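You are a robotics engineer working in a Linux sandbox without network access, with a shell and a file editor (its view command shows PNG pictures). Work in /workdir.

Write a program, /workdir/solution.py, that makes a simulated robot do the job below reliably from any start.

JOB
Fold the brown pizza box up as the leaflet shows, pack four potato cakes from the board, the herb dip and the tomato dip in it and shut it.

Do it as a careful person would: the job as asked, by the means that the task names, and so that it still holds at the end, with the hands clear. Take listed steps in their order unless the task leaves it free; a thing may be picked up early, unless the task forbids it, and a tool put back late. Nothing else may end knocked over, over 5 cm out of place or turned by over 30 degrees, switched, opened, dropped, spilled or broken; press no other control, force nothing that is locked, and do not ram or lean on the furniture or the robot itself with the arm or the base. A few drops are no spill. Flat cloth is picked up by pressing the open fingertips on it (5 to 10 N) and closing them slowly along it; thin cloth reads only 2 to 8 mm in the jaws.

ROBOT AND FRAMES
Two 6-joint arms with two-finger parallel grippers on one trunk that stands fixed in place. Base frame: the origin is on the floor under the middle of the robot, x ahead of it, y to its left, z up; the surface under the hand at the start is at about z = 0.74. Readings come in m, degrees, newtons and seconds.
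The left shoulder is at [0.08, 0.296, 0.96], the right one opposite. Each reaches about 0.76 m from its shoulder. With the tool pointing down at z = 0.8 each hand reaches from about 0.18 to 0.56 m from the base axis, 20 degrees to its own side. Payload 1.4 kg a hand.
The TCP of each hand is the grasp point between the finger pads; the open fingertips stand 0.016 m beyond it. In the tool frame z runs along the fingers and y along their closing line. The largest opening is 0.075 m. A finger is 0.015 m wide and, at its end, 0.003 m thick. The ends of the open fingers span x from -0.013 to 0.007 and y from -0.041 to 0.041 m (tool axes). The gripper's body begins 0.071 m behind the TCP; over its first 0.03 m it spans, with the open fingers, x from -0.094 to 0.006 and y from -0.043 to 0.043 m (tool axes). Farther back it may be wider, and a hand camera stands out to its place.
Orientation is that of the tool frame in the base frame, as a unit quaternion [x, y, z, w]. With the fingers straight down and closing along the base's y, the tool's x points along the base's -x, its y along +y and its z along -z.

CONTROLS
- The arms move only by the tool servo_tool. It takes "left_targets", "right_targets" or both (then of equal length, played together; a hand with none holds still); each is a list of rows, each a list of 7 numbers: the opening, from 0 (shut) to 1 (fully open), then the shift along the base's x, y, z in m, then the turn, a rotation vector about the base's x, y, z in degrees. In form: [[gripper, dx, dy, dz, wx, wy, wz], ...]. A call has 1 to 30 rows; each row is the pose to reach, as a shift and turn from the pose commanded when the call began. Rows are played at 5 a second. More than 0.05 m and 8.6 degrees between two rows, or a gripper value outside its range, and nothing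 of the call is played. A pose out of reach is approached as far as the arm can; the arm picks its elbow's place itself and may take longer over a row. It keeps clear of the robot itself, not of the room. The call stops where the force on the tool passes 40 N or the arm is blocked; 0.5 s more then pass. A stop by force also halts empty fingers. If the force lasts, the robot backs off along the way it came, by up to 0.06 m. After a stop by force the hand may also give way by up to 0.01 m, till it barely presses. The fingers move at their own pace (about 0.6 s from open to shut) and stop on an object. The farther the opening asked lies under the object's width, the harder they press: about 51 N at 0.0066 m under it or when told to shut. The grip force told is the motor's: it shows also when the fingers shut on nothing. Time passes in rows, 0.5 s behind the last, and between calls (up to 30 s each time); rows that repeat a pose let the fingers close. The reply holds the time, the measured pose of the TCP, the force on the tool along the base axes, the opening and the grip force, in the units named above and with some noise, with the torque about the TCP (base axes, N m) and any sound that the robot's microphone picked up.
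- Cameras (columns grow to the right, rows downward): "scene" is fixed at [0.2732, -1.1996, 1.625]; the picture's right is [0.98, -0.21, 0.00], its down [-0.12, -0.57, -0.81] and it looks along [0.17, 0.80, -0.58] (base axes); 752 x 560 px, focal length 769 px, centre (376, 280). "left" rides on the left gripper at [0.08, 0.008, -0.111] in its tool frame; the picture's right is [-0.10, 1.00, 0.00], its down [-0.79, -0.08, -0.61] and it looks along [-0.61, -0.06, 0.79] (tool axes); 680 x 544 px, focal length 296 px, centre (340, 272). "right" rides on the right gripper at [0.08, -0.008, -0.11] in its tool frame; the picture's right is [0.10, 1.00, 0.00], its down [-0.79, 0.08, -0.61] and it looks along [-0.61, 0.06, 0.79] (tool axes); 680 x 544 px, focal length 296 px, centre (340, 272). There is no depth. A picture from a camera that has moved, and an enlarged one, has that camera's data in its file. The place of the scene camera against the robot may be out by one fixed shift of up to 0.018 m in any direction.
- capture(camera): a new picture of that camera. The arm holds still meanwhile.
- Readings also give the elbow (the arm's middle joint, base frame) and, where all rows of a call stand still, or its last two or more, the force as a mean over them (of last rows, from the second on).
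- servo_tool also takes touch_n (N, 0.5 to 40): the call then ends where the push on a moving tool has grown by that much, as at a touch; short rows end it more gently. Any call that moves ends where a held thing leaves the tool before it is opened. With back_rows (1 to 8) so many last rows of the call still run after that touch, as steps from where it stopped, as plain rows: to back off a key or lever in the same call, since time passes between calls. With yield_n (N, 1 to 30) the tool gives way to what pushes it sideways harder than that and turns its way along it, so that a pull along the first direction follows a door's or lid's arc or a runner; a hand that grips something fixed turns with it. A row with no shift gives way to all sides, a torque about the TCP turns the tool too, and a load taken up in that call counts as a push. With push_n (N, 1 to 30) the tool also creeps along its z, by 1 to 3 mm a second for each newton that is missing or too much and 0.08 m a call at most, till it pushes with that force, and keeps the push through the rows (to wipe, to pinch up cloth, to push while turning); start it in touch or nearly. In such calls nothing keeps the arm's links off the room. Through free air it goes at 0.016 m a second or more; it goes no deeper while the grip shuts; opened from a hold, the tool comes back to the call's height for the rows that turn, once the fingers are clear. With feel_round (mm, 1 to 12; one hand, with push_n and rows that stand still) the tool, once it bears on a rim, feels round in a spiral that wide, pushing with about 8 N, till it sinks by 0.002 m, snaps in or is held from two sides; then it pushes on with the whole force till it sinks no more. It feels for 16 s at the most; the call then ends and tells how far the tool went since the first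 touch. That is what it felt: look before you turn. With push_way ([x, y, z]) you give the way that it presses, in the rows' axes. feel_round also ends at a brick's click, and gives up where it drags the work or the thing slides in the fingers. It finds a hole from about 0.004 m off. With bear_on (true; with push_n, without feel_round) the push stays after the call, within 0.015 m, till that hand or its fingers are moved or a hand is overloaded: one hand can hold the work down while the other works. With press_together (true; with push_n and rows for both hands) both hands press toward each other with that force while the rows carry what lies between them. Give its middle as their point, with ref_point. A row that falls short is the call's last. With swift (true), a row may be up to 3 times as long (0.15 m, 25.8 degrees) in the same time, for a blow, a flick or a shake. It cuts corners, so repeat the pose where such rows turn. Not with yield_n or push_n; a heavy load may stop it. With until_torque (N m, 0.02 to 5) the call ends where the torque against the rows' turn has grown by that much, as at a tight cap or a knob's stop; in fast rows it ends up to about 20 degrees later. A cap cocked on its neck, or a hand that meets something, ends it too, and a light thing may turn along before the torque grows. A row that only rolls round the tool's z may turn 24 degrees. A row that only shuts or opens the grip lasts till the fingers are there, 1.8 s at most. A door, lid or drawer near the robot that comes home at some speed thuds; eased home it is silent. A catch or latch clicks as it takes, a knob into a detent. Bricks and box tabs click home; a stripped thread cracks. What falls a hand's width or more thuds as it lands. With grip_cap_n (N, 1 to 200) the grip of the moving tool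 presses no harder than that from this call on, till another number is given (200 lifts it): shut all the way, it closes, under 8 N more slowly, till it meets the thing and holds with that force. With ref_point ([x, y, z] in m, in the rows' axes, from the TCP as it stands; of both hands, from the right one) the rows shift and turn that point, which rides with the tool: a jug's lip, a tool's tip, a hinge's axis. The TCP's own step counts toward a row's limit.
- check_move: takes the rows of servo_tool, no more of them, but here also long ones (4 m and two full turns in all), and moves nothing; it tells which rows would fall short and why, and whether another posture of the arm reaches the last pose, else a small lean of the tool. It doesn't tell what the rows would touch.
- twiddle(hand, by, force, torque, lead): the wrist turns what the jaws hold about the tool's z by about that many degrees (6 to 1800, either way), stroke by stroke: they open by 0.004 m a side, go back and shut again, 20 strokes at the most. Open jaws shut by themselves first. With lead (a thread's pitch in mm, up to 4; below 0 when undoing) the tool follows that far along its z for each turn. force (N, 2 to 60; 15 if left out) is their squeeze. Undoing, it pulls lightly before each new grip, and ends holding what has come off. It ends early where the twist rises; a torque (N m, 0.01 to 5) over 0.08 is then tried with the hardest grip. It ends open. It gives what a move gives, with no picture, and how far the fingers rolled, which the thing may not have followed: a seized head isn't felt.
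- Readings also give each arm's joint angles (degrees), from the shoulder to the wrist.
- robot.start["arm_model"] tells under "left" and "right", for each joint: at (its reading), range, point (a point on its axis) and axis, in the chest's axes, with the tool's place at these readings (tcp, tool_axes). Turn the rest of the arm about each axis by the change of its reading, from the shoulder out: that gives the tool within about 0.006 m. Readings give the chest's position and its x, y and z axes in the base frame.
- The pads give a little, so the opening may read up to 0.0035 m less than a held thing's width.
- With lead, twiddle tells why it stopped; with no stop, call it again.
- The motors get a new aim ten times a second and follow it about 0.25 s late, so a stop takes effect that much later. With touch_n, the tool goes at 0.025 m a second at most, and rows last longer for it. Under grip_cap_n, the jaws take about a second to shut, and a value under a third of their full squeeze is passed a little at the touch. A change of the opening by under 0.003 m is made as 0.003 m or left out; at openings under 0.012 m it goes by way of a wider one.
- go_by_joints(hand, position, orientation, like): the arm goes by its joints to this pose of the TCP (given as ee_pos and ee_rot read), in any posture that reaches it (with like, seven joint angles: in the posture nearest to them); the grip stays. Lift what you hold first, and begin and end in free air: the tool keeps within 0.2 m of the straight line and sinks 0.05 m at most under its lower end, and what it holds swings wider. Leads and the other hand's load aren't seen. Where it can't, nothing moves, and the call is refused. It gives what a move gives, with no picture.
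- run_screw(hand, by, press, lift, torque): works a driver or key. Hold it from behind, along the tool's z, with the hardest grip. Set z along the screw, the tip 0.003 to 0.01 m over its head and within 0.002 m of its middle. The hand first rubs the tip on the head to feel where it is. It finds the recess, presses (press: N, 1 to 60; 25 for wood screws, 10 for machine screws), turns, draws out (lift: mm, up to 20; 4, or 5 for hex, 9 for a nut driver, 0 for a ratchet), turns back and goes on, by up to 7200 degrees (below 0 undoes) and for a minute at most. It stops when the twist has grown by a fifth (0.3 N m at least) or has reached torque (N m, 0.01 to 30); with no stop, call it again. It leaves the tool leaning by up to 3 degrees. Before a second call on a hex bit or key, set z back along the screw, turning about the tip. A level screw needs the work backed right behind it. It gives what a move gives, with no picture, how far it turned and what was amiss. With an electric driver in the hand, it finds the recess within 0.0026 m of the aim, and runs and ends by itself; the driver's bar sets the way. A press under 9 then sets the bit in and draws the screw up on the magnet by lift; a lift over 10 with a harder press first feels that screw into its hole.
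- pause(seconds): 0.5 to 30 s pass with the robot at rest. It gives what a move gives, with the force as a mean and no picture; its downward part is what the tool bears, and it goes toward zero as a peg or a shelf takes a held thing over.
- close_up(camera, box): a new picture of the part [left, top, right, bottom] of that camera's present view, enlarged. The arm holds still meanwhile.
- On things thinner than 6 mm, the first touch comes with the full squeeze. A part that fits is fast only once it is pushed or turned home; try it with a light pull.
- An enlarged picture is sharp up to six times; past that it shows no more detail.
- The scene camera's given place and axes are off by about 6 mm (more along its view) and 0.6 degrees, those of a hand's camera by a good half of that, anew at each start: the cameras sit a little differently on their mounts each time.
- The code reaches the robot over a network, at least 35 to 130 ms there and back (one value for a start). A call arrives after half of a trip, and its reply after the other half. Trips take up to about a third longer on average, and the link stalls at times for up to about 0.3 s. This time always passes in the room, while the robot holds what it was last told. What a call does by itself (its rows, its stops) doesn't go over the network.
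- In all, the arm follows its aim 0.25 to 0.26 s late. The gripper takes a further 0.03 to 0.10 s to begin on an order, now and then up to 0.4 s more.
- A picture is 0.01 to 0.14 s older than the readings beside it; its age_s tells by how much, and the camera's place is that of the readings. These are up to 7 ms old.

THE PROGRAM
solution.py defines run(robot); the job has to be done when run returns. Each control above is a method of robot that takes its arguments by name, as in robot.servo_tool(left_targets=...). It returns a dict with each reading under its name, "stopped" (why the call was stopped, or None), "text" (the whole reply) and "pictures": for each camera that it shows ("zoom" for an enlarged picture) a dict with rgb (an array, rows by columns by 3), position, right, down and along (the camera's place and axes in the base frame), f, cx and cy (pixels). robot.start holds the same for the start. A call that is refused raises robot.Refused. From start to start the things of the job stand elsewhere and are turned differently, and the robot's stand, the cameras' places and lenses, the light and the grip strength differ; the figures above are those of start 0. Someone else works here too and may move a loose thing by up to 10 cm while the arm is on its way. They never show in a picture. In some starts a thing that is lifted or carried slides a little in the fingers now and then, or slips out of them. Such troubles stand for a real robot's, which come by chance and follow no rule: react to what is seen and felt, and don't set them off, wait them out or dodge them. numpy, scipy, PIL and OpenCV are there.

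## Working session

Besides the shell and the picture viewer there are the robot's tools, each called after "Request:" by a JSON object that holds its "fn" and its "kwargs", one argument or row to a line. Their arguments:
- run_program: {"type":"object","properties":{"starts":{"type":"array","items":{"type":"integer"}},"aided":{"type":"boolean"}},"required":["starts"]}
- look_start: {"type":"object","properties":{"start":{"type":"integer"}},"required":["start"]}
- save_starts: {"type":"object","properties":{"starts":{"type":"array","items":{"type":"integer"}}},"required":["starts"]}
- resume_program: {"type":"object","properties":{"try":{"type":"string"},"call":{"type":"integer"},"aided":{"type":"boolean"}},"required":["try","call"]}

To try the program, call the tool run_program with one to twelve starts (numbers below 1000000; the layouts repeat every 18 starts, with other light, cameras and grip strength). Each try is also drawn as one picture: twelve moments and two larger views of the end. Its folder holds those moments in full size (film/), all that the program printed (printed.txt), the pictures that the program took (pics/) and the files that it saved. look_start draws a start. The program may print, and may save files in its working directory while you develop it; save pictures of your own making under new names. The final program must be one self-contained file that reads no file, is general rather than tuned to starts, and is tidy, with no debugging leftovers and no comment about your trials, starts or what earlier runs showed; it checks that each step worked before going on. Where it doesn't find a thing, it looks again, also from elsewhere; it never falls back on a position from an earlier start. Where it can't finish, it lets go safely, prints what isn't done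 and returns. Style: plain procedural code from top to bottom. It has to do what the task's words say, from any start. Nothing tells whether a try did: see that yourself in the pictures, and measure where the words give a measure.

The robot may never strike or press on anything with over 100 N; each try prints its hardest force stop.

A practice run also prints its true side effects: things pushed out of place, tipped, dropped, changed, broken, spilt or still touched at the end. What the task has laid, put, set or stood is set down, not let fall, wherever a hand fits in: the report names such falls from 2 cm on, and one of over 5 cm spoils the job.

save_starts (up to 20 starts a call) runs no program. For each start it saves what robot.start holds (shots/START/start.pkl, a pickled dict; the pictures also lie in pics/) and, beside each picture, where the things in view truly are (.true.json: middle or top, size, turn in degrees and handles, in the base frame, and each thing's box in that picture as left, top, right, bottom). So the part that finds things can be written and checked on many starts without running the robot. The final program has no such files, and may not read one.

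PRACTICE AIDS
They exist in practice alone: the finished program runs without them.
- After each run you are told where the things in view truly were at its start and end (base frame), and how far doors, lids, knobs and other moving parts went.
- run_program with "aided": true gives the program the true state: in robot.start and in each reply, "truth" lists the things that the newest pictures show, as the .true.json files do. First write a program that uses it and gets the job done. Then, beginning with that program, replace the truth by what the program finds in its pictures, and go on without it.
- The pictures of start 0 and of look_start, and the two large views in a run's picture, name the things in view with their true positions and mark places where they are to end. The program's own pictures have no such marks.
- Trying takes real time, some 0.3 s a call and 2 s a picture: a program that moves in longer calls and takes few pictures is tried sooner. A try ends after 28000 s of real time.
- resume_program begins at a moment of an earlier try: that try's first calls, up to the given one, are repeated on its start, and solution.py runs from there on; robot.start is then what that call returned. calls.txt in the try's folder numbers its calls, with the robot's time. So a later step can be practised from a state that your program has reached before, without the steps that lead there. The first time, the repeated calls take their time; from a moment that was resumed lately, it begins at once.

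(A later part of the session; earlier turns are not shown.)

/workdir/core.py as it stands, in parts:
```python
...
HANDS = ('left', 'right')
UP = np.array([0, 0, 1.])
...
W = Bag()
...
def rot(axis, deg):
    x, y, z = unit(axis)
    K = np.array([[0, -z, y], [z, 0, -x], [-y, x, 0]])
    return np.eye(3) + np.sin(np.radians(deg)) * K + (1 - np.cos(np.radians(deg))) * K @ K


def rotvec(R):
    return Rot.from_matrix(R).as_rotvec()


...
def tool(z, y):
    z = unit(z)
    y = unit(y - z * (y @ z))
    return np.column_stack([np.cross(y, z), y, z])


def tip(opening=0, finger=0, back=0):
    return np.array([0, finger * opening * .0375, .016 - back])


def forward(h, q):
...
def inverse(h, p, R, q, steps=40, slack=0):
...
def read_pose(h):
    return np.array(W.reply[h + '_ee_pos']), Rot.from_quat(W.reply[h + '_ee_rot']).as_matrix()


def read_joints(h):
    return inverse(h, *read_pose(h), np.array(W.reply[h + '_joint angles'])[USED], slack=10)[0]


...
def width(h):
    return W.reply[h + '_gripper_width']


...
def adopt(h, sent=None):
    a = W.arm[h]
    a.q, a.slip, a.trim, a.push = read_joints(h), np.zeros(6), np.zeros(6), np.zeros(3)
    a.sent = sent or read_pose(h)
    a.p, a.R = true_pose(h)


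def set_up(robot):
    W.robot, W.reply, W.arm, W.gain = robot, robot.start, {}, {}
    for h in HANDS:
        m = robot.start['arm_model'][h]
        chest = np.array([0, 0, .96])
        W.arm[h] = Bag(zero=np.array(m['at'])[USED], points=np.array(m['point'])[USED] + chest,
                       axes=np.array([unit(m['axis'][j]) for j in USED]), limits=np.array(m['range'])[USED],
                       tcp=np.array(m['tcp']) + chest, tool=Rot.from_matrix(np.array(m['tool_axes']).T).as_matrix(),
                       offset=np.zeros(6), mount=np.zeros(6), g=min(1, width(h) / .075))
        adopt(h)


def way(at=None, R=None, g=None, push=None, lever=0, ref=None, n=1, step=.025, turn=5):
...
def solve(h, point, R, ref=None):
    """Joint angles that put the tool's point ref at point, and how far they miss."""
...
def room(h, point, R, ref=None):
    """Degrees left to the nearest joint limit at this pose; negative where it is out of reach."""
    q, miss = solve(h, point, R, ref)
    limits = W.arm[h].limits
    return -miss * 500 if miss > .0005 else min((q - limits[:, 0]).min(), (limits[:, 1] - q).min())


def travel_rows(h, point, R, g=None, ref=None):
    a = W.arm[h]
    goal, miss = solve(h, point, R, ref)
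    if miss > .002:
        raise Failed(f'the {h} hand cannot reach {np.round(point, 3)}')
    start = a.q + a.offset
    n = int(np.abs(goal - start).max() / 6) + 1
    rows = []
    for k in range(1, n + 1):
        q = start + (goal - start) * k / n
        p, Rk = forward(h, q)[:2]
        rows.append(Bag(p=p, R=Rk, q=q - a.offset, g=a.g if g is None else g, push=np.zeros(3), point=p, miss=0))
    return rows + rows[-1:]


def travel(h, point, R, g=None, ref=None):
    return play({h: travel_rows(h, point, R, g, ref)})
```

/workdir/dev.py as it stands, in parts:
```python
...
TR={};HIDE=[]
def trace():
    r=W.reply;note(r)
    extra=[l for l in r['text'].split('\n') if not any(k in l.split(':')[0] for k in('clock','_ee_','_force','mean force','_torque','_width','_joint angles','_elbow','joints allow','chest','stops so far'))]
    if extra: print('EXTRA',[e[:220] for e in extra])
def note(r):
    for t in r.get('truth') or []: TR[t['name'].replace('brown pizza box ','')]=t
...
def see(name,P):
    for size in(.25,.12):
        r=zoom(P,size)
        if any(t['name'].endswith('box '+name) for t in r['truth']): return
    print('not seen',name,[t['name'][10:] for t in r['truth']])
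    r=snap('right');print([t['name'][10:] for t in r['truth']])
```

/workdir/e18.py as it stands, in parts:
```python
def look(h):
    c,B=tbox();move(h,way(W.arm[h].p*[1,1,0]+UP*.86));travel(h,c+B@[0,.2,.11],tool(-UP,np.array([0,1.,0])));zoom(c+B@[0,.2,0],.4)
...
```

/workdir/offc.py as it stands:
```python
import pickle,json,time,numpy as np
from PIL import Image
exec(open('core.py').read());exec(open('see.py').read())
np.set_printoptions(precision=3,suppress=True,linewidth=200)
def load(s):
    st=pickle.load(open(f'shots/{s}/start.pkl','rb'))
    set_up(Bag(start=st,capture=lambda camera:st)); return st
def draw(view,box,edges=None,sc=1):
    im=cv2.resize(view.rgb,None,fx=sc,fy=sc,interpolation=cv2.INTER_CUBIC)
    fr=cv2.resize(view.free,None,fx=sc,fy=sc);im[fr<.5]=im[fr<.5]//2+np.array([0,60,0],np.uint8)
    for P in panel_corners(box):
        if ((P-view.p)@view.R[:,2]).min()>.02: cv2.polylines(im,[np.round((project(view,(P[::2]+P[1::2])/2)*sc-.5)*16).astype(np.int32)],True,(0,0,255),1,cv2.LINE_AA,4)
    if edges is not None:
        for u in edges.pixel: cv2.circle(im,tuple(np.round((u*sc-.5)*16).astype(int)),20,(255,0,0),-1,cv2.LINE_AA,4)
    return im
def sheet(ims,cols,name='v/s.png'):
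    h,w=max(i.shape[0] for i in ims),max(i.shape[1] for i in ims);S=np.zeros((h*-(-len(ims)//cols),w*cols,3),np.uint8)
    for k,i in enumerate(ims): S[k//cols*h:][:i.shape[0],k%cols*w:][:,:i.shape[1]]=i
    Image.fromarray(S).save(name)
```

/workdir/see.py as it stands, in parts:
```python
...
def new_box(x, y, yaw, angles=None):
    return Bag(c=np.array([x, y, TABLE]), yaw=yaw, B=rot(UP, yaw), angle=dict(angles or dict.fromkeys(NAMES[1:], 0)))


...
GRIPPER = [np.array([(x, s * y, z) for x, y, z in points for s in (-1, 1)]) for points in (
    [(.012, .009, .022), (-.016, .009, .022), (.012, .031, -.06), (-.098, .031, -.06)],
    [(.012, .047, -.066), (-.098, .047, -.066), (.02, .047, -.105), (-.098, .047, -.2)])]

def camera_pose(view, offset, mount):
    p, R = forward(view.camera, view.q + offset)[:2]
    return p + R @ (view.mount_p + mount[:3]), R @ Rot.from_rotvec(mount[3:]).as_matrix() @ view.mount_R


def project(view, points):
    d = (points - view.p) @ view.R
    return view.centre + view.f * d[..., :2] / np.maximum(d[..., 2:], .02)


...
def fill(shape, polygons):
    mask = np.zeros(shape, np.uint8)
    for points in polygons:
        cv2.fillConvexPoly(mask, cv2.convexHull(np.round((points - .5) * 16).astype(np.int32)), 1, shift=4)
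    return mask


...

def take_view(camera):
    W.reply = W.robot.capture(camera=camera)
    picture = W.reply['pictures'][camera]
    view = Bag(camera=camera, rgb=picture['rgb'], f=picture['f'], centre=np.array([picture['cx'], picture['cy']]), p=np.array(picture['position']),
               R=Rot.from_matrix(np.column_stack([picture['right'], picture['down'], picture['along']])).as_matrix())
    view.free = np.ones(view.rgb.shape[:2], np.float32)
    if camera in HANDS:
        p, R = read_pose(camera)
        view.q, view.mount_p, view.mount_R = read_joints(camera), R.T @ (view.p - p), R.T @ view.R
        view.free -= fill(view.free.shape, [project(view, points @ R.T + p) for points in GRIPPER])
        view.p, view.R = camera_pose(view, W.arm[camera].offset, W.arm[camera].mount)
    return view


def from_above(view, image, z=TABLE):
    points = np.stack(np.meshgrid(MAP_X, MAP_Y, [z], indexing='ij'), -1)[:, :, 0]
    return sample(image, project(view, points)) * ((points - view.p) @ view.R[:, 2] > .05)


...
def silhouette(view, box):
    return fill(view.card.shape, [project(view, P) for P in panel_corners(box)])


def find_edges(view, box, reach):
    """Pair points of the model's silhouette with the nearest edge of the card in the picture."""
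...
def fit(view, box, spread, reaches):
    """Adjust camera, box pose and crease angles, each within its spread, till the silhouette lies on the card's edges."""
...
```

```bash
cd /workdir && python - <<'Z'
s=open('see.py').read()
s=s.replace("[(.012, .047, -.066), (-.098, .047, -.066), (.02, .047, -.105), (-.098, .047, -.2)])]","[(.008, .046, -.068), (-.05, .046, -.068), (.008, .04, -.14)])]")
s=s.replace("[(.012, .009, .022), (-.016, .009, .022), (.012, .031, -.06), (-.098, .031, -.06)]","[(.012, .008, .022), (.012, .028, -.06), (-.05, .028, -.06)]")
open('see.py','w').write(s)
Z
cat > t6.py <<'Z'
exec(open('offc.py').read())
st=load(0);rng=np.random.default_rng(0)
boxes=[new_box(.47,-.2,175),new_box(.41,-.18,218),new_box(.52,-.26,150),new_box(.42,-.3,172)]
out={}
for h in HANDS:
    v0=take_view(h);C=[]
    while len(C)<260:
        x=rng.choice([.26,.3,.34,.38,.42,.46]);y=rng.choice(np.arange(-.15,.16,.05) if h=='left' else np.arange(-.5,-.04,.05));z=rng.choice([.84,.88,.92])
        tilt=rng.choice([0,20,40]);tow=rng.choice(np.arange(-135,181,45))*(tilt>0);roll=rng.choice(np.arange(-135,181,45))
        R=rot(np.cross(rot(UP,tow)[:,0],UP),tilt)@rot(UP,roll)@tool(-UP,np.array([0,1.,0]));P=np.array([x,y,z])
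        if room(h,P,R)<8: continue
        low=min((P+R@(np.array(k)-tip()))[2] for k in([.11,0,-.11],[-.094,.04,-.071],[-.094,-.04,-.071]))
        back=min((P+R@(np.array(k)-tip()))[0] for k in([.11,0,-.11],[-.094,0,-.071],[0,0,-.2]))
        if low<.84 or back<.2: continue
        q=solve(h,P,R)[0];v=Bag(**vars(v0));v.q=q;v.p,v.R=camera_pose(v,np.zeros(6),np.zeros(6))
        n=[]
        for b in boxes[::-1]:
            v.warmth=cv2.GaussianBlur(silhouette(v,b)*.155,(0,0),1);v.card=v.warmth if hasattr(v,'card') else None
            e=find_edges(v,b,3);n.append(len(e.panel))
        if min(n)<130: continue
        f=fit(v,b,np.r_[[.03]*3,[.1]*3,np.zeros(17)],(3,))
        A=np.linalg.inv(np.linalg.cholesky(f.covariance[:6,:6]+np.diag([.0007]*3+[.003]*3)**2))
        sp=np.r_[[1.3]*6,[.0035]*3,[.006]*3];J=[]
        for d in np.diag(sp)*1e-3:
            p,Rr=camera_pose(v,d[:6],d[6:]);J.append(np.r_[p-v.p,rotvec(Rr@v.R.T)]*1e3)
        Jb=[np.r_[.02,0,0,0,0,0],np.r_[0,.02,0,0,0,0],np.r_[np.cross(UP,v.p-b.c),UP]*.1]
        C.append(((x,y,z,tow,tilt,roll),A@np.array(J+Jb).T,q,n))
    sel=[];I=np.eye(15)
    for k in range(10):
        c=min(C,key=lambda c:np.trace(np.linalg.inv(I+c[1].T@c[1])[1:9,1:9]));C=[d for d in C if d is not c];sel.append(c);I=I+c[1].T@c[1]
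        if k in(5,7,9): print(h,k+1,np.sqrt(np.diag(np.linalg.inv(I)))[:12]*sp*np.r_[[1]*6,[1000]*3,[57]*3])
    for c in sel: print(tuple(round(float(t),2) for t in c[0]),c[2].round(),min(c[3]))
Z
sed -i 's/^def silhouette(view, box):\n//' see.py; sed -i 's/return fill(view.card.shape, \[project/return fill(view.free.shape, [project/' see.py; time python t6.py
```

```text
left 6 [1.031 0.176 0.26  0.18  0.109 0.345 0.554 0.834 0.757 0.108 0.111 0.324]
left 8 [1.031 0.147 0.241 0.159 0.084 0.339 0.418 0.79  0.652 0.077 0.081 0.324]
left 10 [1.031 0.131 0.2   0.137 0.079 0.336 0.393 0.779 0.607 0.071 0.075 0.324]
(0.42, 0.15, 0.84, -90.0, 20.0, 0.0) [12. 35. 90. 51. 70. 13.] 131
(0.34, -0.05, 0.84, -45.0, 40.0, -45.0) [ 53.  20. 118.   2.  95.   6.] 219
(0.34, 0.0, 0.84, -135.0, 40.0, -90.0) [ 35.  48.  71.  70.  51. -58.] 163
(0.38, -0.15, 0.88, 0.0, 40.0, -45.0) [ 65.  64.  33.  64. 126.  13.] 146
(0.34, 0.0, 0.88, -45.0, 40.0, -135.0) [ 56.   6. 133.   1.  97. -81.] 209
(0.38, -0.05, 0.84, -135.0, 40.0, -135.0) [  38.   55.   56.   75.   50. -100.] 131
(0.34, -0.05, 0.84, 0.0, 40.0, -135.0) [ 70.  36. 102.  26. 127. -70.] 201
(0.3, -0.15, 0.88, -90.0, 40.0, 45.0) [ 49.  30. 103.  14.  65. 101.] 180
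(0.46, -0.1, 0.88, -90.0, 20.0, -135.0) [ 45.  63.  28.  74.  76. -88.] 171
(0.46, 0.15, 0.84, -45.0, 40.0, -45.0) [ 15.  18. 120.   6.  71. -24.] 227
right 6 [1.149 0.147 0.226 0.19  0.091 0.344 0.456 0.837 0.806 0.09  0.093 0.324]
right 8 [1.149 0.135 0.191 0.157 0.082 0.34  0.411 0.816 0.631 0.083 0.082 0.324]
right 10 [1.149 0.114 0.172 0.139 0.07  0.337 0.354 0.789 0.584 0.071 0.069 0.324]
(0.38, -0.5, 0.84, 90.0, 20.0, -45.0) [-40.  51.  64.  77.  75.   4.] 132
(0.42, -0.4, 0.88, -45.0, 40.0, 90.0) [  4.   7. 136.   9. 119. -93.] 134
(0.38, -0.35, 0.84, -45.0, 40.0, -45.0) [  2.   1. 140.   9. 118.  39.] 140
(0.38, -0.5, 0.92, 45.0, 40.0, 45.0) [-45.  22.  92.  66.  50. -90.] 198
(0.3, -0.05, 0.84, 0.0, 0.0, -45.0) [ 39.  22. 107.  51.  90.  84.] 142
(0.3, -0.15, 0.92, -45.0, 40.0, 135.0) [ 63.  14. 117.  64. 128. -68.] 161
(0.42, -0.3, 0.84, 0.0, 40.0, -45.0) [ -7.   3. 143.  -5.  86.  40.] 146
(0.38, -0.35, 0.84, 180.0, 20.0, 0.0) [-7. 46. 75. 79. 92. -6.] 139
(0.38, -0.5, 0.84, 45.0, 40.0, 45.0) [-45.  27. 103.  50.  50. -90.] 189
(0.3, -0.2, 0.84, 45.0, 40.0, -90.0) [ -8. -11. 165.  -1.  59.  90.] 134
real	1m46.507s
user	1m46.215s
sys	0m0.057s
```

```bash
cd /workdir && cat > look.py <<'Z'


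# ---------------------------------------------------------------- looking round

DOWN = tool(-UP, np.array([0, 1., 0]))
PARKED = {'left': np.array([.3, .36, .94]), 'right': np.array([.24, -.55, .94])}
# Fingertip x, y, z, then the bearing that the fingers lean towards, their lean and the hand's roll.
SURVEY = {
    'left': [(.42, .15, .86, -90, 20, 0), (.42, .12, .86, -45, 40, -45), (.34, -.05, .86, -45, 40, -45), (.3, -.12, .88, -90, 40, 45),
             (.38, -.15, .88, 0, 40, -45), (.34, -.05, .86, 0, 40, -135), (.42, -.08, .88, -90, 20, -135), (.34, 0, .87, -135, 40, -90), (.36, .1, .88, 0, 0, -70)],
    'right': [(.38, -.5, .86, 90, 20, -45), (.38, -.5, .88, 45, 40, 45), (.4, -.4, .86, -45, 30, 90), (.3, -.15, .9, -45, 40, 135), (.4, -.2, .87, 0, 0, 70),
              (.38, -.35, .86, 180, 20, 0), (.4, -.3, .86, 0, 30, -45), (.32, -.08, .86, 0, 0, -45), (.38, -.2, .87, 90, 35, -90)]}


def posture(bearing, tilt, roll):
    return rot(np.cross(rot(UP, bearing)[:, 0], UP), tilt) @ rot(UP, roll) @ DOWN


def park(h):
    travel(h, PARKED[h], posture(0, 0, -50 if h == 'right' else 0), 0)


def survey():
    views = []
    for h in HANDS:
        park(h)
    for h in HANDS:
        for x, y, z, *turn in SURVEY[h]:
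            travel(h, np.array([x, y, z]), posture(*turn), 0)
            views.append(take_view(h))
        park(h)
    return views
Z
python - <<'Z'
s=open('core.py').read()
s=s.replace("    return rows + rows[-1:]\n","    return rows + rows[-1:] * 2\n")
open('core.py','w').write(s)
s=open('see.py').read()
s=s.replace("view.q, view.mount_p, view.mount_R = read_joints(camera), R.T @ (view.p - p), R.T @ view.R","view.q, view.mount_p, view.mount_R = read_joints(camera), R.T @ (view.p - p), R.T @ view.R\n        view.slip = W.arm[camera].slip")
open('see.py','w').write(s)
Z
cat > t7.py <<'Z'
exec(open('offc.py').read());exec(open('look.py').read())
for s in(0,5,9,11,16): st=load(s);print(st['left_ee_pos'],st['right_ee_pos'])
def chk(h,P,R):
    rows=travel_rows(h,P,R);a=W.arm[h];a.q=rows[-1].q
    K=np.array([[0,0,.016],[.11,0,-.11],[-.094,.04,-.071],[-.094,-.04,-.071]]);V=np.array([r.p+K@r.R.T for r in rows]).reshape(-1,3)
    print(h,len(rows),round(room(h,P,R)),a.q.round(),'z',V[:,2].min().round(3),'x',V[:,0].min().round(2),V[:,0].max().round(2))
for h in HANDS:
    chk(h,PARKED[h],posture(0,0,-50 if h=='right' else 0))
    for x,y,z,*t in SURVEY[h]: chk(h,np.array([x,y,z]),posture(*t))
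    chk(h,PARKED[h],posture(0,0,-50 if h=='right' else 0))
Z
python t7.py
cat > e21.py <<'Z'
def run(robot):
    import pickle
    set_up(robot);note(robot.start)
    views=survey();note(W.reply)
    for v in views: del v.free
    pickle.dump((views,TR),open('views.pkl','wb'))
Z
cat > mk.sh <<'Z'
#!/bin/bash
cat core.py see.py look.py dev.py "$@" > solution.py
cat >> solution.py <<'Y'
_run=run
def run(robot):
    try: _run(robot)
    except Failed as e: print('FAILED',e)
Y
Z
./mk.sh e21.py
```

```text
[0.315, 0.2406, 0.9513] [0.315, -0.1097, 0.9519]
[0.2612, 0.5827, 0.9511] [0.2676, -0.0597, 0.9517]
[0.2785, 0.4431, 1.0029] [0.3803, -0.2098, 0.9518]
[0.3375, 0.5062, 0.9546] [0.2495, -0.1053, 1.0159]
[0.2558, 0.0965, 1.0086] [0.3559, -0.1683, 0.9525]
left 11 18 [-12.   4. 106.  70.  90. -12.] z 0.94 x 0.16 0.41
left 7 33 [12. 34. 87. 55. 70. 13.] z 0.86 x 0.22 0.51
left 11 49 [ 22.  10. 126.   7.  75. -18.] z 0.852 x 0.3 0.51
left 8 59 [ 53.  18. 116.   6.  95.   6.] z 0.859 x 0.22 0.45
left 18 20 [ 46.  26. 109.  13.  63.  98.] z 0.854 x 0.17 0.39
left 17 24 [ 65.  64.  33.  64. 126.  13.] z 0.848 x 0.21 0.42
left 16 48 [ 70.  34. 100.  30. 127. -70.] z 0.86 x 0.21 0.39
left 11 29 [ 47.  45.  61.  59.  76. -87.] z 0.852 x 0.22 0.5
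left 7 13 [ 35.  46.  67.  75.  51. -58.] z 0.861 x 0.33 0.48
left 9 24 [ 37.  30.  86.  64.  90. -33.] z 0.867 x 0.32 0.43
left 11 18 [-12.   4. 106.  70.  90. -12.] z 0.889 x 0.19 0.46
right 15 15 [-54.  18.  90.  73.  90.  -4.] z 0.937 x 0.17 0.48
right 8 7 [-40.  50.  61.  81.  75.   4.] z 0.86 x 0.19 0.47
right 18 28 [-45.  24.  98.  58.  50. -90.] z 0.862 x 0.23 0.47
right 13 25 [  1.   6. 134.  18. 111. -93.] z 0.841 x 0.28 0.44
right 13 29 [ 63.  16. 119.  59. 128. -68.] z 0.859 x 0.18 0.41
right 9 28 [ 22.  27.  93.  60.  90. -48.] z 0.869 x 0.2 0.47
right 9 6 [-7. 45. 73. 82. 92. -6.] z 0.86 x 0.32 0.51
right 13 42 [ -6.   1. 133.  16.  87.  39.] z 0.85 x 0.27 0.5
right 9 33 [ 33.  20. 105.  55.  90.  78.] z 0.858 x 0.24 0.45
right 9 37 [ -7.  22. 115.  48.  55.  81.] z 0.856 x 0.27 0.43
right 17 15 [-54.  18.  90.  73.  90.  -4.] z 0.872 x 0.17 0.43
```

Request:
{"fn": "run_program", "kwargs": {
  "starts": [1,4,5,11,16,14],
  "aided": true
}}

```text
start 1: the program crashed; ended at 9 s after 7 calls; force stops 0; side effects: none; picture: runs/069_start1/film.png
truly, at the start (base frame, m): brown pizza box middle [0.497, -0.201, 0.741], turned -149.0 degrees; potato cake middle [0.464, 0.222, 0.758], turned 80.0 degrees; brown pizza box inside top [0.498, -0.203, 0.743], turned -149.0 degrees; potato cake middle [0.45, 0.137, 0.758], turned 150.0 degrees; potato cake middle [0.537, 0.12, 0.758], turned -70.0 degrees; potato cake middle [0.549, 0.205, 0.758], turned -140.0 degrees; herb dip middle [0.639, 0.19, 0.761], turned -100.0 degrees; tomato dip middle [0.623, 0.105, 0.761], turned -100.0 degrees; brown pizza box right front ear middle [0.327, -0.155, 0.741], turned to -0.0 degrees (shut 90.0, open 0.0); brown pizza box wall top middle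 [0.416, -0.068, 0.741], turned to -0.0 degrees (shut 90.0, open 0.0); brown pizza box inner wall middle [0.401, -0.043, 0.741], turned to 0.0 degrees (shut 90.0, open 0.0); brown pizza box front wall middle [0.431, -0.092, 0.741], turned to -0.0 degrees (shut 90.0, open 0.0); brown pizza box right side middle [0.393, -0.264, 0.741], turned to 0.0 degrees (shut 90.0, open 0.0); brown pizza box left front ear middle [0.535, -0.029, 0.741], turned to -0.0 degrees (shut 90.0, open 0.0); board middle [0.545, 0.163, 0.744], turned -100.0 degrees; brown pizza box right back ear middle [0.458, -0.373, 0.741], turned to 0.0 degrees (shut 90.0, open 0.0)
truly, at the end (base frame, m): brown pizza box middle [0.497, -0.201, 0.741], turned -149.0 degrees; potato cake middle [0.464, 0.222, 0.758], turned 80.0 degrees; brown pizza box inside top [0.498, -0.203, 0.743], turned -149.0 degrees; potato cake middle [0.45, 0.137, 0.758], turned 150.0 degrees; potato cake middle [0.537, 0.12, 0.758], turned -70.0 degrees; potato cake middle [0.549, 0.205, 0.758], turned -140.0 degrees; herb dip middle [0.639, 0.19, 0.761], turned -100.0 degrees; tomato dip middle [0.623, 0.105, 0.761], turned -100.0 degrees; board middle [0.545, 0.163, 0.744], turned -100.0 degrees; brown pizza box inner wall middle [0.401, -0.043, 0.741], turned to 0.0 degrees (shut 90.0, open 0.0); brown pizza box left front ear middle [0.535, -0.029, 0.741], turned to -0.0 degrees (shut 90.0, open 0.0); brown pizza box wall top middle [0.416, -0.068, 0.741], turned to -0.0 degrees (shut 90.0, open 0.0); brown pizza box front wall middle [0.431, -0.092, 0.741], turned to -0.0 degrees (shut 90.0, open 0.0); brown pizza box right front ear middle [0.327, -0.155, 0.741], turned to -0.0 degrees (shut 90.0, open 0.0); brown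 pizza box right back ear middle [0.458, -0.373, 0.741], turned to 0.0 degrees (shut 90.0, open 0.0); brown pizza box left side middle [0.601, -0.138, 0.741], turned to 0.0 degrees (shut 90.0, open 0.0)
truly, parts that move: brown pizza box right front ear turns from 90 (shut) to 0 (open) degrees: -0 at the start, -0 to -0 on the way, -0 at the end; brown pizza box wall top turns from 90 (shut) to 0 (open) degrees: -0 at the start, -0 to -0 on the way, -0 at the end; brown pizza box inner wall turns from 90 (shut) to 0 (open) degrees: 0 at the start, 0 to 0 on the way, 0 at the end; brown pizza box front wall turns from 90 (shut) to 0 (open) degrees: -0 at the start, -0 to -0 on the way, -0 at the end; brown pizza box right side turns from 90 (shut) to 0 (open) degrees: 0 at the start, 0 to 0 on the way, 0 at the end; brown pizza box left front ear turns from 90 (shut) to 0 (open) degrees: -0 at the start, -0 to -0 on the way, -0 at the end; brown pizza box right back ear turns from 90 (shut) to 0 (open) degrees: 0 at the start, 0 to 0 on the way, 0 at the end; brown pizza box left side turns from 90 (shut) to 0 (open) degrees: 0 at the start, 0 to 0 on the way, 0 at the end
Traceback (most recent call last):
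  File "solution.py", line 613, in run
    try: _run(robot)
         ~~~~^^^^^^^
  File "solution.py", line 608, in run
    views=survey();note(W.reply)
  File "solution.py", line 554, in survey
    views.append(take_view(h))
                 ~~~~~~~~~^^^
  File "solution.py", line 371, in take_view
    p, R = read_pose(camera)
           ~~~~~~~~~^^^^^^^^
  File "solution.py", line 75, in read_pose
    return np.array(W.reply[h + '_ee_pos']), Rot.from_quat(W.reply[h + '_ee_rot']).as_matrix()
                    ~~~~~~~^^^^^^^^^^^^^^^
KeyError: 'left_ee_pos'

start 4: the program crashed; ended at 10 s after 7 calls; force stops 0; side effects: none; picture: runs/069_start4/film.png
truly, at the start (base frame, m): brown pizza box middle [0.509, -0.236, 0.741], turned 158.0 degrees; potato cake middle [0.569, 0.151, 0.758], turned -22.0 degrees; brown pizza box inside top [0.509, -0.237, 0.743], turned 158.0 degrees; potato cake middle [0.482, 0.069, 0.758], turned 48.0 degrees; potato cake middle [0.568, 0.065, 0.758], turned -92.0 degrees; potato cake middle [0.482, 0.155, 0.758], turned 118.0 degrees; herb dip middle [0.391, 0.071, 0.761], turned 88.0 degrees; tomato dip middle [0.394, 0.157, 0.761], turned 88.0 degrees; brown pizza box right side middle [0.396, -0.189, 0.741], turned to 0.0 degrees (shut 90.0, open 0.0); brown pizza box right front ear middle [0.445, -0.071, 0.741], turned to -0.0 degrees (shut 90.0, open 0.0); brown pizza box right back ear middle [0.348, -0.306, 0.741], turned to 0.0 degrees (shut 90.0, open 0.0); brown pizza box front wall middle [0.558, -0.118, 0.741], turned to -0.0 degrees (shut 90.0, open 0.0); board middle [0.48, 0.111, 0.744], turned 88.0 degrees; brown pizza box wall top middle [0.569, -0.091, 0.741], turned to -0.0 degrees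 (shut 90.0, open 0.0); brown pizza box back wall middle [0.461, -0.353, 0.741], turned to -0.0 degrees (shut 90.0, open 0.0); brown pizza box inner wall middle [0.58, -0.065, 0.741], turned to 0.0 degrees (shut 90.0, open 0.0)
truly, at the end (base frame, m): brown pizza box middle [0.509, -0.236, 0.741], turned 158.0 degrees; potato cake middle [0.569, 0.151, 0.758], turned -22.0 degrees; brown pizza box inside top [0.509, -0.237, 0.743], turned 158.0 degrees; potato cake middle [0.482, 0.069, 0.758], turned 48.0 degrees; potato cake middle [0.568, 0.065, 0.758], turned -92.0 degrees; potato cake middle [0.482, 0.155, 0.758], turned 118.0 degrees; herb dip middle [0.391, 0.071, 0.761], turned 88.0 degrees; tomato dip middle [0.394, 0.157, 0.761], turned 88.0 degrees; board middle [0.48, 0.111, 0.744], turned 88.0 degrees; brown pizza box lid flap middle [0.369, -0.575, 0.741], turned to 0.0 degrees (shut 90.0, open 0.0); brown pizza box right lid wing middle [0.309, -0.426, 0.741], turned to 0.0 degrees (shut 90.0, open 0.0); brown pizza box right front ear middle [0.445, -0.071, 0.741], turned to -0.0 degrees (shut 90.0, open 0.0); brown pizza box lid middle [0.414, -0.466, 0.741], turned to 0.0 degrees (shut 90.0, open 0.0); brown pizza box inner wall middle [0.58, -0.065, 0.741], turned to 0.0 degrees (shut 90.0, open 0.0); brown pizza box wall top middle [0.569, -0.091, 0.741], turned to -0.0 degrees (shut 90.0, open 0.0); brown pizza box front wall middle [0.558, -0.118, 0.741], turned to -0.0 degrees (shut 90.0, open 0.0)
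truly, parts that move: brown pizza box right side turns from 90 (shut) to 0 (open) degrees: 0 at the start, 0 to 0 on the way, 0 at the end; brown pizza box right front ear turns from 90 (shut) to 0 (open) degrees: -0 at the start, -0 to -0 on the way, -0 at the end; brown pizza box right back ear turns from 90 (shut) to 0 (open) degrees: 0 at the start, 0 to 0 on the way, 0 at the end; brown pizza box front wall turns from 90 (shut) to 0 (open) degrees: -0 at the start, -0 to -0 on the way, -0 at the end; brown pizza box wall top turns from 90 (shut) to 0 (open) degrees: -0 at the start, -0 to -0 on the way, -0 at the end; brown pizza box back wall turns from 90 (shut) to 0 (open) degrees: -0 at the start, -0 to -0 on the way, -0 at the end; brown pizza box inner wall turns from 90 (shut) to 0 (open) degrees: 0 at the start, 0 to 0 on the way, 0 at the end; brown pizza box lid flap turns from 90 (shut) to 0 (open) degrees: 0 at the start, 0 to 0 on the way, 0 at the end
Traceback (most recent call last):
  File "solution.py", line 613, in run
    try: _run(robot)
         ~~~~^^^^^^^
  File "solution.py", line 608, in run
    views=survey();note(W.reply)
  File "solution.py", line 554, in survey
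    views.append(take_view(h))
                 ~~~~~~~~~^^^
  File "solution.py", line 371, in take_view
    p, R = read_pose(camera)
           ~~~~~~~~~^^^^^^^^
  File "solution.py", line 75, in read_pose
    return np.array(W.reply[h + '_ee_pos']), Rot.from_quat(W.reply[h + '_ee_rot']).as_matrix()
                    ~~~~~~~^^^^^^^^^^^^^^^
KeyError: 'left_ee_pos'

start 5: the program crashed; ended at 10 s after 7 calls; force stops 0; side effects: none; picture: runs/069_start5/film.png
truly, at the start (base frame, m): brown pizza box middle [0.463, -0.121, 0.741], turned 173.0 degrees; potato cake middle [0.554, 0.168, 0.758], turned -106.0 degrees; brown pizza box inside top [0.463, -0.123, 0.743], turned 173.0 degrees; potato cake middle [0.468, 0.16, 0.758], turned -176.0 degrees; potato cake middle [0.463, 0.247, 0.758], turned -36.0 degrees; potato cake middle [0.549, 0.256, 0.758], turned 34.0 degrees; herb dip middle [0.455, 0.338, 0.761], turned 4.0 degrees; tomato dip middle [0.541, 0.344, 0.761], turned 4.0 degrees; brown pizza box right side middle [0.342, -0.107, 0.741], turned to 0.0 degrees (shut 90.0, open 0.0); brown pizza box right front ear middle [0.357, 0.019, 0.741], turned to -0.0 degrees (shut 90.0, open 0.0); brown pizza box right back ear middle [0.327, -0.233, 0.741], turned to 0.0 degrees (shut 90.0, open 0.0); brown pizza box front wall middle [0.478, 0.005, 0.741], turned to -0.0 degrees (shut 90.0, open 0.0); brown pizza box wall top middle [0.481, 0.034, 0.741], turned to -0.0 degrees (shut 90.0, open 0.0); brown pizza box inner wall middle [0.485, 0.062, 0.741], turned to 0.0 degrees (shut 90.0, open 0.0); brown pizza box back wall middle [0.448, -0.248, 0.741], turned to -0.0 degrees (shut 90.0, open 0.0); brown pizza box right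 lid wing middle [0.322, -0.359, 0.741], turned to 0.0 degrees (shut 90.0, open 0.0)
truly, at the end (base frame, m): brown pizza box middle [0.463, -0.121, 0.741], turned 173.0 degrees; potato cake middle [0.554, 0.168, 0.758], turned -106.0 degrees; brown pizza box inside top [0.463, -0.123, 0.743], turned 173.0 degrees; potato cake middle [0.468, 0.16, 0.758], turned -176.0 degrees; potato cake middle [0.463, 0.247, 0.758], turned -36.0 degrees; potato cake middle [0.549, 0.256, 0.758], turned 34.0 degrees; herb dip middle [0.455, 0.338, 0.761], turned 4.0 degrees; tomato dip middle [0.541, 0.344, 0.761], turned 4.0 degrees; brown pizza box inner wall middle [0.485, 0.062, 0.741], turned to 0.0 degrees (shut 90.0, open 0.0); board middle [0.505, 0.253, 0.744], turned 4.0 degrees; brown pizza box wall top middle [0.481, 0.034, 0.741], turned to -0.0 degrees (shut 90.0, open 0.0); brown pizza box right front ear middle [0.357, 0.019, 0.741], turned to -0.0 degrees (shut 90.0, open 0.0); brown pizza box front wall middle [0.478, 0.005, 0.741], turned to -0.0 degrees (shut 90.0, open 0.0); brown pizza box left front ear middle [0.599, -0.009, 0.741], turned to -0.0 degrees (shut 90.0, open 0.0); brown pizza box lid flap middle [0.421, -0.486, 0.741], turned to 0.0 degrees (shut 90.0, open 0.0); brown pizza box right lid wing middle [0.322, -0.359, 0.741], turned to 0.0 degrees (shut 90.0, open 0.0)
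truly, parts that move: brown pizza box right side turns from 90 (shut) to 0 (open) degrees: 0 at the start, 0 to 0 on the way, 0 at the end; brown pizza box right front ear turns from 90 (shut) to 0 (open) degrees: -0 at the start, -0 to -0 on the way, -0 at the end; brown pizza box right back ear turns from 90 (shut) to 0 (open) degrees: 0 at the start, 0 to 0 on the way, 0 at the end; brown pizza box front wall turns from 90 (shut) to 0 (open) degrees: -0 at the start, -0 to -0 on the way, -0 at the end; brown pizza box wall top turns from 90 (shut) to 0 (open) degrees: -0 at the start, -0 to -0 on the way, -0 at the end; brown pizza box inner wall turns from 90 (shut) to 0 (open) degrees: 0 at the start, 0 to 0 on the way, 0 at the end; brown pizza box back wall turns from 90 (shut) to 0 (open) degrees: -0 at the start, -0 to -0 on the way, -0 at the end; brown pizza box right lid wing turns from 90 (shut) to 0 (open) degrees: 0 at the start, 0 to 0 on the way, 0 at the end
Traceback (most recent call last):
  File "solution.py", line 613, in run
    try: _run(robot)
         ~~~~^^^^^^^
  File "solution.py", line 608, in run
    views=survey();note(W.reply)
  File "solution.py", line 554, in survey
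    views.append(take_view(h))
                 ~~~~~~~~~^^^
  File "solution.py", line 371, in take_view
    p, R = read_pose(camera)
           ~~~~~~~~~^^^^^^^^
  File "solution.py", line 75, in read_pose
    return np.array(W.reply[h + '_ee_pos']), Rot.from_quat(W.reply[h + '_ee_rot']).as_matrix()
                    ~~~~~~~^^^^^^^^^^^^^^^
KeyError: 'left_ee_pos'

start 11: the program crashed; ended at 9 s after 7 calls; force stops 0; side effects: none; picture: runs/069_start11/film.png
truly, at the start (base frame, m): brown pizza box middle [0.523, -0.252, 0.741], turned 150.0 degrees; potato cake middle [0.617, 0.015, 0.758], turned -104.0 degrees; brown pizza box inside top [0.522, -0.254, 0.743], turned 150.0 degrees; potato cake middle [0.551, 0.121, 0.758], turned 106.0 degrees; potato cake middle [0.636, 0.099, 0.758], turned -34.0 degrees; potato cake middle [0.533, 0.037, 0.758], turned 36.0 degrees; herb dip middle [0.444, 0.058, 0.761], turned 76.0 degrees; tomato dip middle [0.465, 0.142, 0.761], turned 76.0 degrees; brown pizza box right side middle [0.418, -0.191, 0.741], turned to 0.0 degrees (shut 90.0, open 0.0); brown pizza box right front ear middle [0.482, -0.081, 0.741], turned to -0.0 degrees (shut 90.0, open 0.0); brown pizza box right back ear middle [0.354, -0.301, 0.741], turned to 0.0 degrees (shut 90.0, open 0.0); brown pizza box right lid wing middle [0.299, -0.414, 0.741], turned to 0.0 degrees (shut 90.0, open 0.0); board middle [0.54, 0.079, 0.744], turned 76.0 degrees; brown pizza box front wall middle [0.587, -0.142, 0.741], turned to -0.0 degrees (shut 90.0, open 0.0); brown pizza box back wall middle [0.459, -0.362, 0.741], turned to -0.0 degrees (shut 90.0, open 0.0)
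truly, at the end (base frame, m): brown pizza box middle [0.523, -0.252, 0.741], turned 150.0 degrees; potato cake middle [0.617, 0.015, 0.758], turned -104.0 degrees; brown pizza box inside top [0.522, -0.254, 0.743], turned 150.0 degrees; potato cake middle [0.551, 0.121, 0.758], turned 106.0 degrees; potato cake middle [0.636, 0.099, 0.758], turned -34.0 degrees; potato cake middle [0.533, 0.037, 0.758], turned 36.0 degrees; herb dip middle [0.444, 0.058, 0.761], turned 76.0 degrees; tomato dip middle [0.465, 0.142, 0.761], turned 76.0 degrees; board middle [0.54, 0.079, 0.744], turned 76.0 degrees; brown pizza box lid flap middle [0.339, -0.569, 0.741], turned to 0.0 degrees (shut 90.0, open 0.0); brown pizza box right lid wing middle [0.299, -0.414, 0.741], turned to 0.0 degrees (shut 90.0, open 0.0); brown pizza box right front ear middle [0.482, -0.081, 0.741], turned to -0.0 degrees (shut 90.0, open 0.0); brown pizza box lid middle [0.398, -0.468, 0.741], turned to -0.0 degrees (shut 90.0, open 0.0); brown pizza box inner wall middle [0.616, -0.093, 0.741], turned to 0.0 degrees (shut 90.0, open 0.0); brown pizza box left lid wing middle [0.493, -0.527, 0.741], turned to 0.0 degrees (shut 90.0, open 0.0); brown pizza box wall top middle [0.602, -0.117, 0.741], turned to -0.0 degrees (shut 90.0, open 0.0)
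truly, parts that move: brown pizza box right side turns from 90 (shut) to 0 (open) degrees: 0 at the start, 0 to 0 on the way, 0 at the end; brown pizza box right front ear turns from 90 (shut) to 0 (open) degrees: -0 at the start, -0 to -0 on the way, -0 at the end; brown pizza box right back ear turns from 90 (shut) to 0 (open) degrees: 0 at the start, 0 to 0 on the way, 0 at the end; brown pizza box right lid wing turns from 90 (shut) to 0 (open) degrees: 0 at the start, 0 to 0 on the way, 0 at the end; brown pizza box front wall turns from 90 (shut) to 0 (open) degrees: -0 at the start, -0 to -0 on the way, -0 at the end; brown pizza box back wall turns from 90 (shut) to 0 (open) degrees: -0 at the start, -0 to -0 on the way, -0 at the end; brown pizza box lid flap turns from 90 (shut) to 0 (open) degrees: 0 at the start, 0 to 0 on the way, 0 at the end; brown pizza box lid turns from 90 (shut) to 0 (open) degrees: -0 at the start, -0 to -0 on the way, -0 at the end
Traceback (most recent call last):
  File "solution.py", line 613, in run
    try: _run(robot)
         ~~~~^^^^^^^
  File "solution.py", line 608, in run
    views=survey();note(W.reply)
  File "solution.py", line 554, in survey
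    views.append(take_view(h))
                 ~~~~~~~~~^^^
  File "solution.py", line 371, in take_view
    p, R = read_pose(camera)
           ~~~~~~~~~^^^^^^^^
  File "solution.py", line 75, in read_pose
    return np.array(W.reply[h + '_ee_pos']), Rot.from_quat(W.reply[h + '_ee_rot']).as_matrix()
                    ~~~~~~~^^^^^^^^^^^^^^^
KeyError: 'left_ee_pos'

start 16: the program crashed; ended at 10 s after 7 calls; force stops 0; side effects: none; picture: runs/069_start16/film.png
truly, at the start (base frame, m): brown pizza box middle [0.386, -0.291, 0.741], turned 171.0 degrees; potato cake middle [0.356, 0.113, 0.758], turned -140.0 degrees; brown pizza box inside top [0.386, -0.293, 0.743], turned 171.0 degrees; potato cake middle [0.271, 0.13, 0.758], turned 80.0 degrees; potato cake middle [0.344, 0.028, 0.758], turned -70.0 degrees; potato cake middle [0.257, 0.045, 0.758], turned 150.0 degrees; herb dip middle [0.446, 0.098, 0.761], turned -100.0 degrees; tomato dip middle [0.43, 0.013, 0.761], turned -100.0 degrees; brown pizza box front wall middle [0.405, -0.165, 0.741], turned to -0.0 degrees (shut 90.0, open 0.0); brown pizza box wall top middle [0.409, -0.137, 0.741], turned to -0.0 degrees (shut 90.0, open 0.0); brown pizza box right front ear middle [0.284, -0.147, 0.741], turned to -0.0 degrees (shut 90.0, open 0.0); brown pizza box inner wall middle [0.414, -0.109, 0.741], turned to 0.0 degrees (shut 90.0, open 0.0); brown pizza box right side middle [0.265, -0.273, 0.741], turned to 0.0 degrees (shut 90.0, open 0.0); brown pizza box left front ear middle [0.526, -0.183, 0.741], turned to -0.0 degrees (shut 90.0, open 0.0); board middle [0.352, 0.072, 0.744], turned -100.0 degrees; brown pizza box left side middle [0.507, -0.309, 0.741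], turned to 0.0 degrees (shut 90.0, open 0.0)
truly, at the end (base frame, m): brown pizza box middle [0.386, -0.291, 0.741], turned 171.0 degrees; potato cake middle [0.356, 0.113, 0.758], turned -140.0 degrees; brown pizza box inside top [0.386, -0.293, 0.743], turned 171.0 degrees; potato cake middle [0.271, 0.13, 0.758], turned 80.0 degrees; potato cake middle [0.344, 0.028, 0.758], turned -70.0 degrees; potato cake middle [0.257, 0.045, 0.758], turned 150.0 degrees; herb dip middle [0.446, 0.098, 0.761], turned -100.0 degrees; tomato dip middle [0.43, 0.013, 0.761], turned -100.0 degrees; board middle [0.352, 0.072, 0.744], turned -100.0 degrees; brown pizza box right lid wing middle [0.237, -0.524, 0.741], turned to 0.0 degrees (shut 90.0, open 0.0); brown pizza box lid middle [0.349, -0.538, 0.741], turned to 0.0 degrees (shut 90.0, open 0.0); brown pizza box lid flap middle [0.331, -0.654, 0.741], turned to 0.0 degrees (shut 90.0, open 0.0); brown pizza box right back ear middle [0.247, -0.398, 0.741], turned to 0.0 degrees (shut 90.0, open 0.0); brown pizza box back wall middle [0.367, -0.417, 0.741], turned to -0.0 degrees (shut 90.0, open 0.0); brown pizza box inner wall middle [0.414, -0.109, 0.741], turned to 0.0 degrees (shut 90.0, open 0.0); brown pizza box left lid wing middle [0.459, -0.558, 0.741], turned to 0.0 degrees (shut 90.0, open 0.0)
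truly, parts that move: brown pizza box front wall turns from 90 (shut) to 0 (open) degrees: -0 at the start, -0 to -0 on the way, -0 at the end; brown pizza box wall top turns from 90 (shut) to 0 (open) degrees: -0 at the start, -0 to -0 on the way, -0 at the end; brown pizza box right front ear turns from 90 (shut) to 0 (open) degrees: -0 at the start, -0 to -0 on the way, -0 at the end; brown pizza box inner wall turns from 90 (shut) to 0 (open) degrees: 0 at the start, 0 to 0 on the way, 0 at the end; brown pizza box right side turns from 90 (shut) to 0 (open) degrees: 0 at the start, 0 to 0 on the way, 0 at the end; brown pizza box left front ear turns from 90 (shut) to 0 (open) degrees: -0 at the start, -0 to -0 on the way, -0 at the end; brown pizza box left side turns from 90 (shut) to 0 (open) degrees: 0 at the start, 0 to 0 on the way, 0 at the end; brown pizza box right lid wing turns from 90 (shut) to 0 (open) degrees: 0 at the start, 0 to 0 on the way, 0 at the end
Traceback (most recent call last):
  File "solution.py", line 613, in run
    try: _run(robot)
         ~~~~^^^^^^^
  File "solution.py", line 608, in run
    views=survey();note(W.reply)
  File "solution.py", line 554, in survey
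    views.append(take_view(h))
                 ~~~~~~~~~^^^
  File "solution.py", line 371, in take_view
    p, R = read_pose(camera)
           ~~~~~~~~~^^^^^^^^
  File "solution.py", line 75, in read_pose
    return np.array(W.reply[h + '_ee_pos']), Rot.from_quat(W.reply[h + '_ee_rot']).as_matrix()
                    ~~~~~~~^^^^^^^^^^^^^^^
KeyError: 'left_ee_pos'

start 14: the program crashed; ended at 10 s after 7 calls; force stops 0; side effects: none; picture: runs/069_start14/film.png
truly, at the start (base frame, m): brown pizza box middle [0.469, -0.301, 0.741], turned 172.0 degrees; potato cake middle [0.533, 0.119, 0.758], turned 144.0 degrees; brown pizza box inside top [0.469, -0.303, 0.743], turned 172.0 degrees; potato cake middle [0.448, 0.109, 0.758], turned -146.0 degrees; potato cake middle [0.528, 0.205, 0.758], turned 4.0 degrees; potato cake middle [0.442, 0.197, 0.758], turned 74.0 degrees; herb dip middle [0.541, 0.028, 0.761], turned -176.0 degrees; tomato dip middle [0.455, 0.021, 0.761], turned -176.0 degrees; board middle [0.491, 0.112, 0.744], turned -176.0 degrees; brown pizza box right front ear middle [0.365, -0.159, 0.741], turned to -0.0 degrees (shut 90.0, open 0.0); brown pizza box right side middle [0.348, -0.285, 0.741], turned to 0.0 degrees (shut 90.0, open 0.0); brown pizza box inner wall middle [0.494, -0.118, 0.741], turned to 0.0 degrees (shut 90.0, open 0.0); brown pizza box wall top middle [0.49, -0.147, 0.741], turned to -0.0 degrees (shut 90.0, open 0.0); brown pizza box front wall middle [0.486, -0.175, 0.741], turned to -0.0 degrees (shut 90.0, open 0.0); brown pizza box right back ear middle [0.332, -0.411, 0.741], turned to 0.0 degrees (shut 90.0, open 0.0)
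truly, at the end (base frame, m): brown pizza box middle [0.469, -0.301, 0.741], turned 172.0 degrees; potato cake middle [0.533, 0.119, 0.758], turned 144.0 degrees; brown pizza box inside top [0.469, -0.303, 0.743], turned 172.0 degrees; potato cake middle [0.448, 0.109, 0.758], turned -146.0 degrees; potato cake middle [0.528, 0.205, 0.758], turned 4.0 degrees; potato cake middle [0.442, 0.197, 0.758], turned 74.0 degrees; herb dip middle [0.541, 0.028, 0.761], turned -176.0 degrees; tomato dip middle [0.455, 0.021, 0.761], turned -176.0 degrees; board middle [0.491, 0.112, 0.744], turned -176.0 degrees; brown pizza box right lid wing middle [0.325, -0.537, 0.741], turned to 0.0 degrees (shut 90.0, open 0.0); brown pizza box right back ear middle [0.332, -0.411, 0.741], turned to 0.0 degrees (shut 90.0, open 0.0); brown pizza box lid middle [0.437, -0.549, 0.741], turned to 0.0 degrees (shut 90.0, open 0.0); brown pizza box lid flap middle [0.421, -0.665, 0.741], turned to 0.0 degrees (shut 90.0, open 0.0); brown pizza box inner wall middle [0.494, -0.118, 0.741], turned to 0.0 degrees (shut 90.0, open 0.0); brown pizza box back wall middle [0.453, -0.428, 0.741], turned to -0.0 degrees (shut 90.0, open 0.0); brown pizza box wall top middle [0.49, -0.147, 0.741], turned to -0.0 degrees (shut 90.0, open 0.0)
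truly, parts that move: brown pizza box right front ear turns from 90 (shut) to 0 (open) degrees: -0 at the start, -0 to -0 on the way, -0 at the end; brown pizza box right side turns from 90 (shut) to 0 (open) degrees: 0 at the start, 0 to 0 on the way, 0 at the end; brown pizza box inner wall turns from 90 (shut) to 0 (open) degrees: 0 at the start, 0 to 0 on the way, 0 at the end; brown pizza box wall top turns from 90 (shut) to 0 (open) degrees: -0 at the start, -0 to -0 on the way, -0 at the end; brown pizza box front wall turns from 90 (shut) to 0 (open) degrees: -0 at the start, -0 to -0 on the way, -0 at the end; brown pizza box right back ear turns from 90 (shut) to 0 (open) degrees: 0 at the start, 0 to 0 on the way, 0 at the end; brown pizza box right lid wing turns from 90 (shut) to 0 (open) degrees: 0 at the start, 0 to 0 on the way, 0 at the end; brown pizza box lid turns from 90 (shut) to 0 (open) degrees: 0 at the start, 0 to 0 on the way, 0 at the end
Traceback (most recent call last):
  File "solution.py", line 613, in run
    try: _run(robot)
         ~~~~^^^^^^^
  File "solution.py", line 608, in run
    views=survey();note(W.reply)
  File "solution.py", line 554, in survey
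    views.append(take_view(h))
                 ~~~~~~~~~^^^
  File "solution.py", line 371, in take_view
    p, R = read_pose(camera)
           ~~~~~~~~~^^^^^^^^
  File "solution.py", line 75, in read_pose
    return np.array(W.reply[h + '_ee_pos']), Rot.from_quat(W.reply[h + '_ee_rot']).as_matrix()
                    ~~~~~~~^^^^^^^^^^^^^^^
KeyError: 'left_ee_pos'
```

```bash
cd /workdir
python - <<'Z'
s=open('see.py').read()
a=s.index("def take_view");b=s.index("def from_above")
s=s[:a]+'''def picture_pose(picture):
    return np.array(picture['position']), Rot.from_matrix(np.column_stack([picture['right'], picture['down'], picture['along']])).as_matrix()


def take_view(camera):
    """A new picture, with its camera's pose as well as that is known. The fingers of a hand that looks are shut."""
    picture = W.robot.capture(camera=camera)['pictures'][camera]
    view = Bag(camera=camera, rgb=picture['rgb'], f=picture['f'], centre=np.array([picture['cx'], picture['cy']]))
    view.p, view.R = picture_pose(picture)
    view.free = np.ones(view.rgb.shape[:2], np.float32)
    if camera in HANDS:
        a = W.arm[camera]
        R = view.R @ a.camera_R.T
        p = view.p - R @ a.camera_p
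        view.q = inverse(camera, p, R, read_joints(camera), slack=10)[0]
        view.slip = a.slip  #DEV
        view.free -= fill(view.free.shape, [project(view, points @ R.T + p) for points in GRIPPER])
        view.p, view.R = camera_pose(view, a.offset, a.mount)
    return view


'''+s[b:]
s=s.replace('''    p, R = forward(view.camera, view.q + offset)[:2]
    return p + R @ (view.mount_p + mount[:3]), R @ Rot.from_rotvec(mount[3:]).as_matrix() @ view.mount_R''','''    a = W.arm[view.camera]
    p, R = forward(view.camera, view.q + offset)[:2]
    return p + R @ (a.camera_p + mount[:3]), R @ Rot.from_rotvec(mount[3:]).as_matrix() @ a.camera_R''')
open('see.py','w').write(s)
s=open('core.py').read()
s=s.replace('''g=min(1, width(h) / .075))
        adopt(h)''','''g=min(1, width(h) / .075))
        adopt(h)
        (p, R), (camera_p, camera_R) = read_pose(h), picture_pose(robot.start['pictures'][h])
        W.arm[h].camera_p, W.arm[h].camera_R = R.T @ (camera_p - p), R.T @ camera_R''')
open('core.py','w').write(s)
Z
cat > t8.py <<'Z'
exec(open('offc.py').read())
for s in (0,1,5,9,11,16):
    load(s);print([ (W.arm[h].camera_p*1000).round(2) for h in HANDS],np.degrees(rotvec(W.arm['left'].camera_R)).round(2),np.degrees(rotvec(W.arm['right'].camera_R)).round(2));v=take_view('left')
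Z
python t8.py; sed -i "s/pickle.dump((views,TR)/pickle.dump((views,TR,robot.start)/" e21.py; ./mk.sh e21.py
```

```text
[array([  80.85,    7.1 , -111.15]), array([  78.86,   -8.21, -109.96])] [-28.37 -31.43  91.79] [-30.58 -27.77  81.16]
[array([  79.98,    7.3 , -111.  ]), array([  79.56,   -6.54, -110.59])] [-28.49 -31.34  91.68] [-30.49 -27.74  81.14]
[array([  80.01,    8.34, -111.17]), array([  82.  ,   -7.63, -110.11])] [-28.49 -31.3   91.82] [-30.62 -27.73  81.17]
[array([  79.81,    7.75, -111.15]), array([  80.84,   -6.37, -110.42])] [-28.56 -31.39  91.74] [-30.58 -27.75  81.18]
[array([  79.61,    7.29, -111.23]), array([  79.75,   -6.52, -110.79])] [-28.42 -31.29  91.78] [-30.48 -27.6   81.06]
[array([  80.72,    7.78, -111.31]), array([  80.2 ,   -9.33, -110.46])] [-28.39 -31.29  91.78] [-30.72 -27.67  81.05]
```

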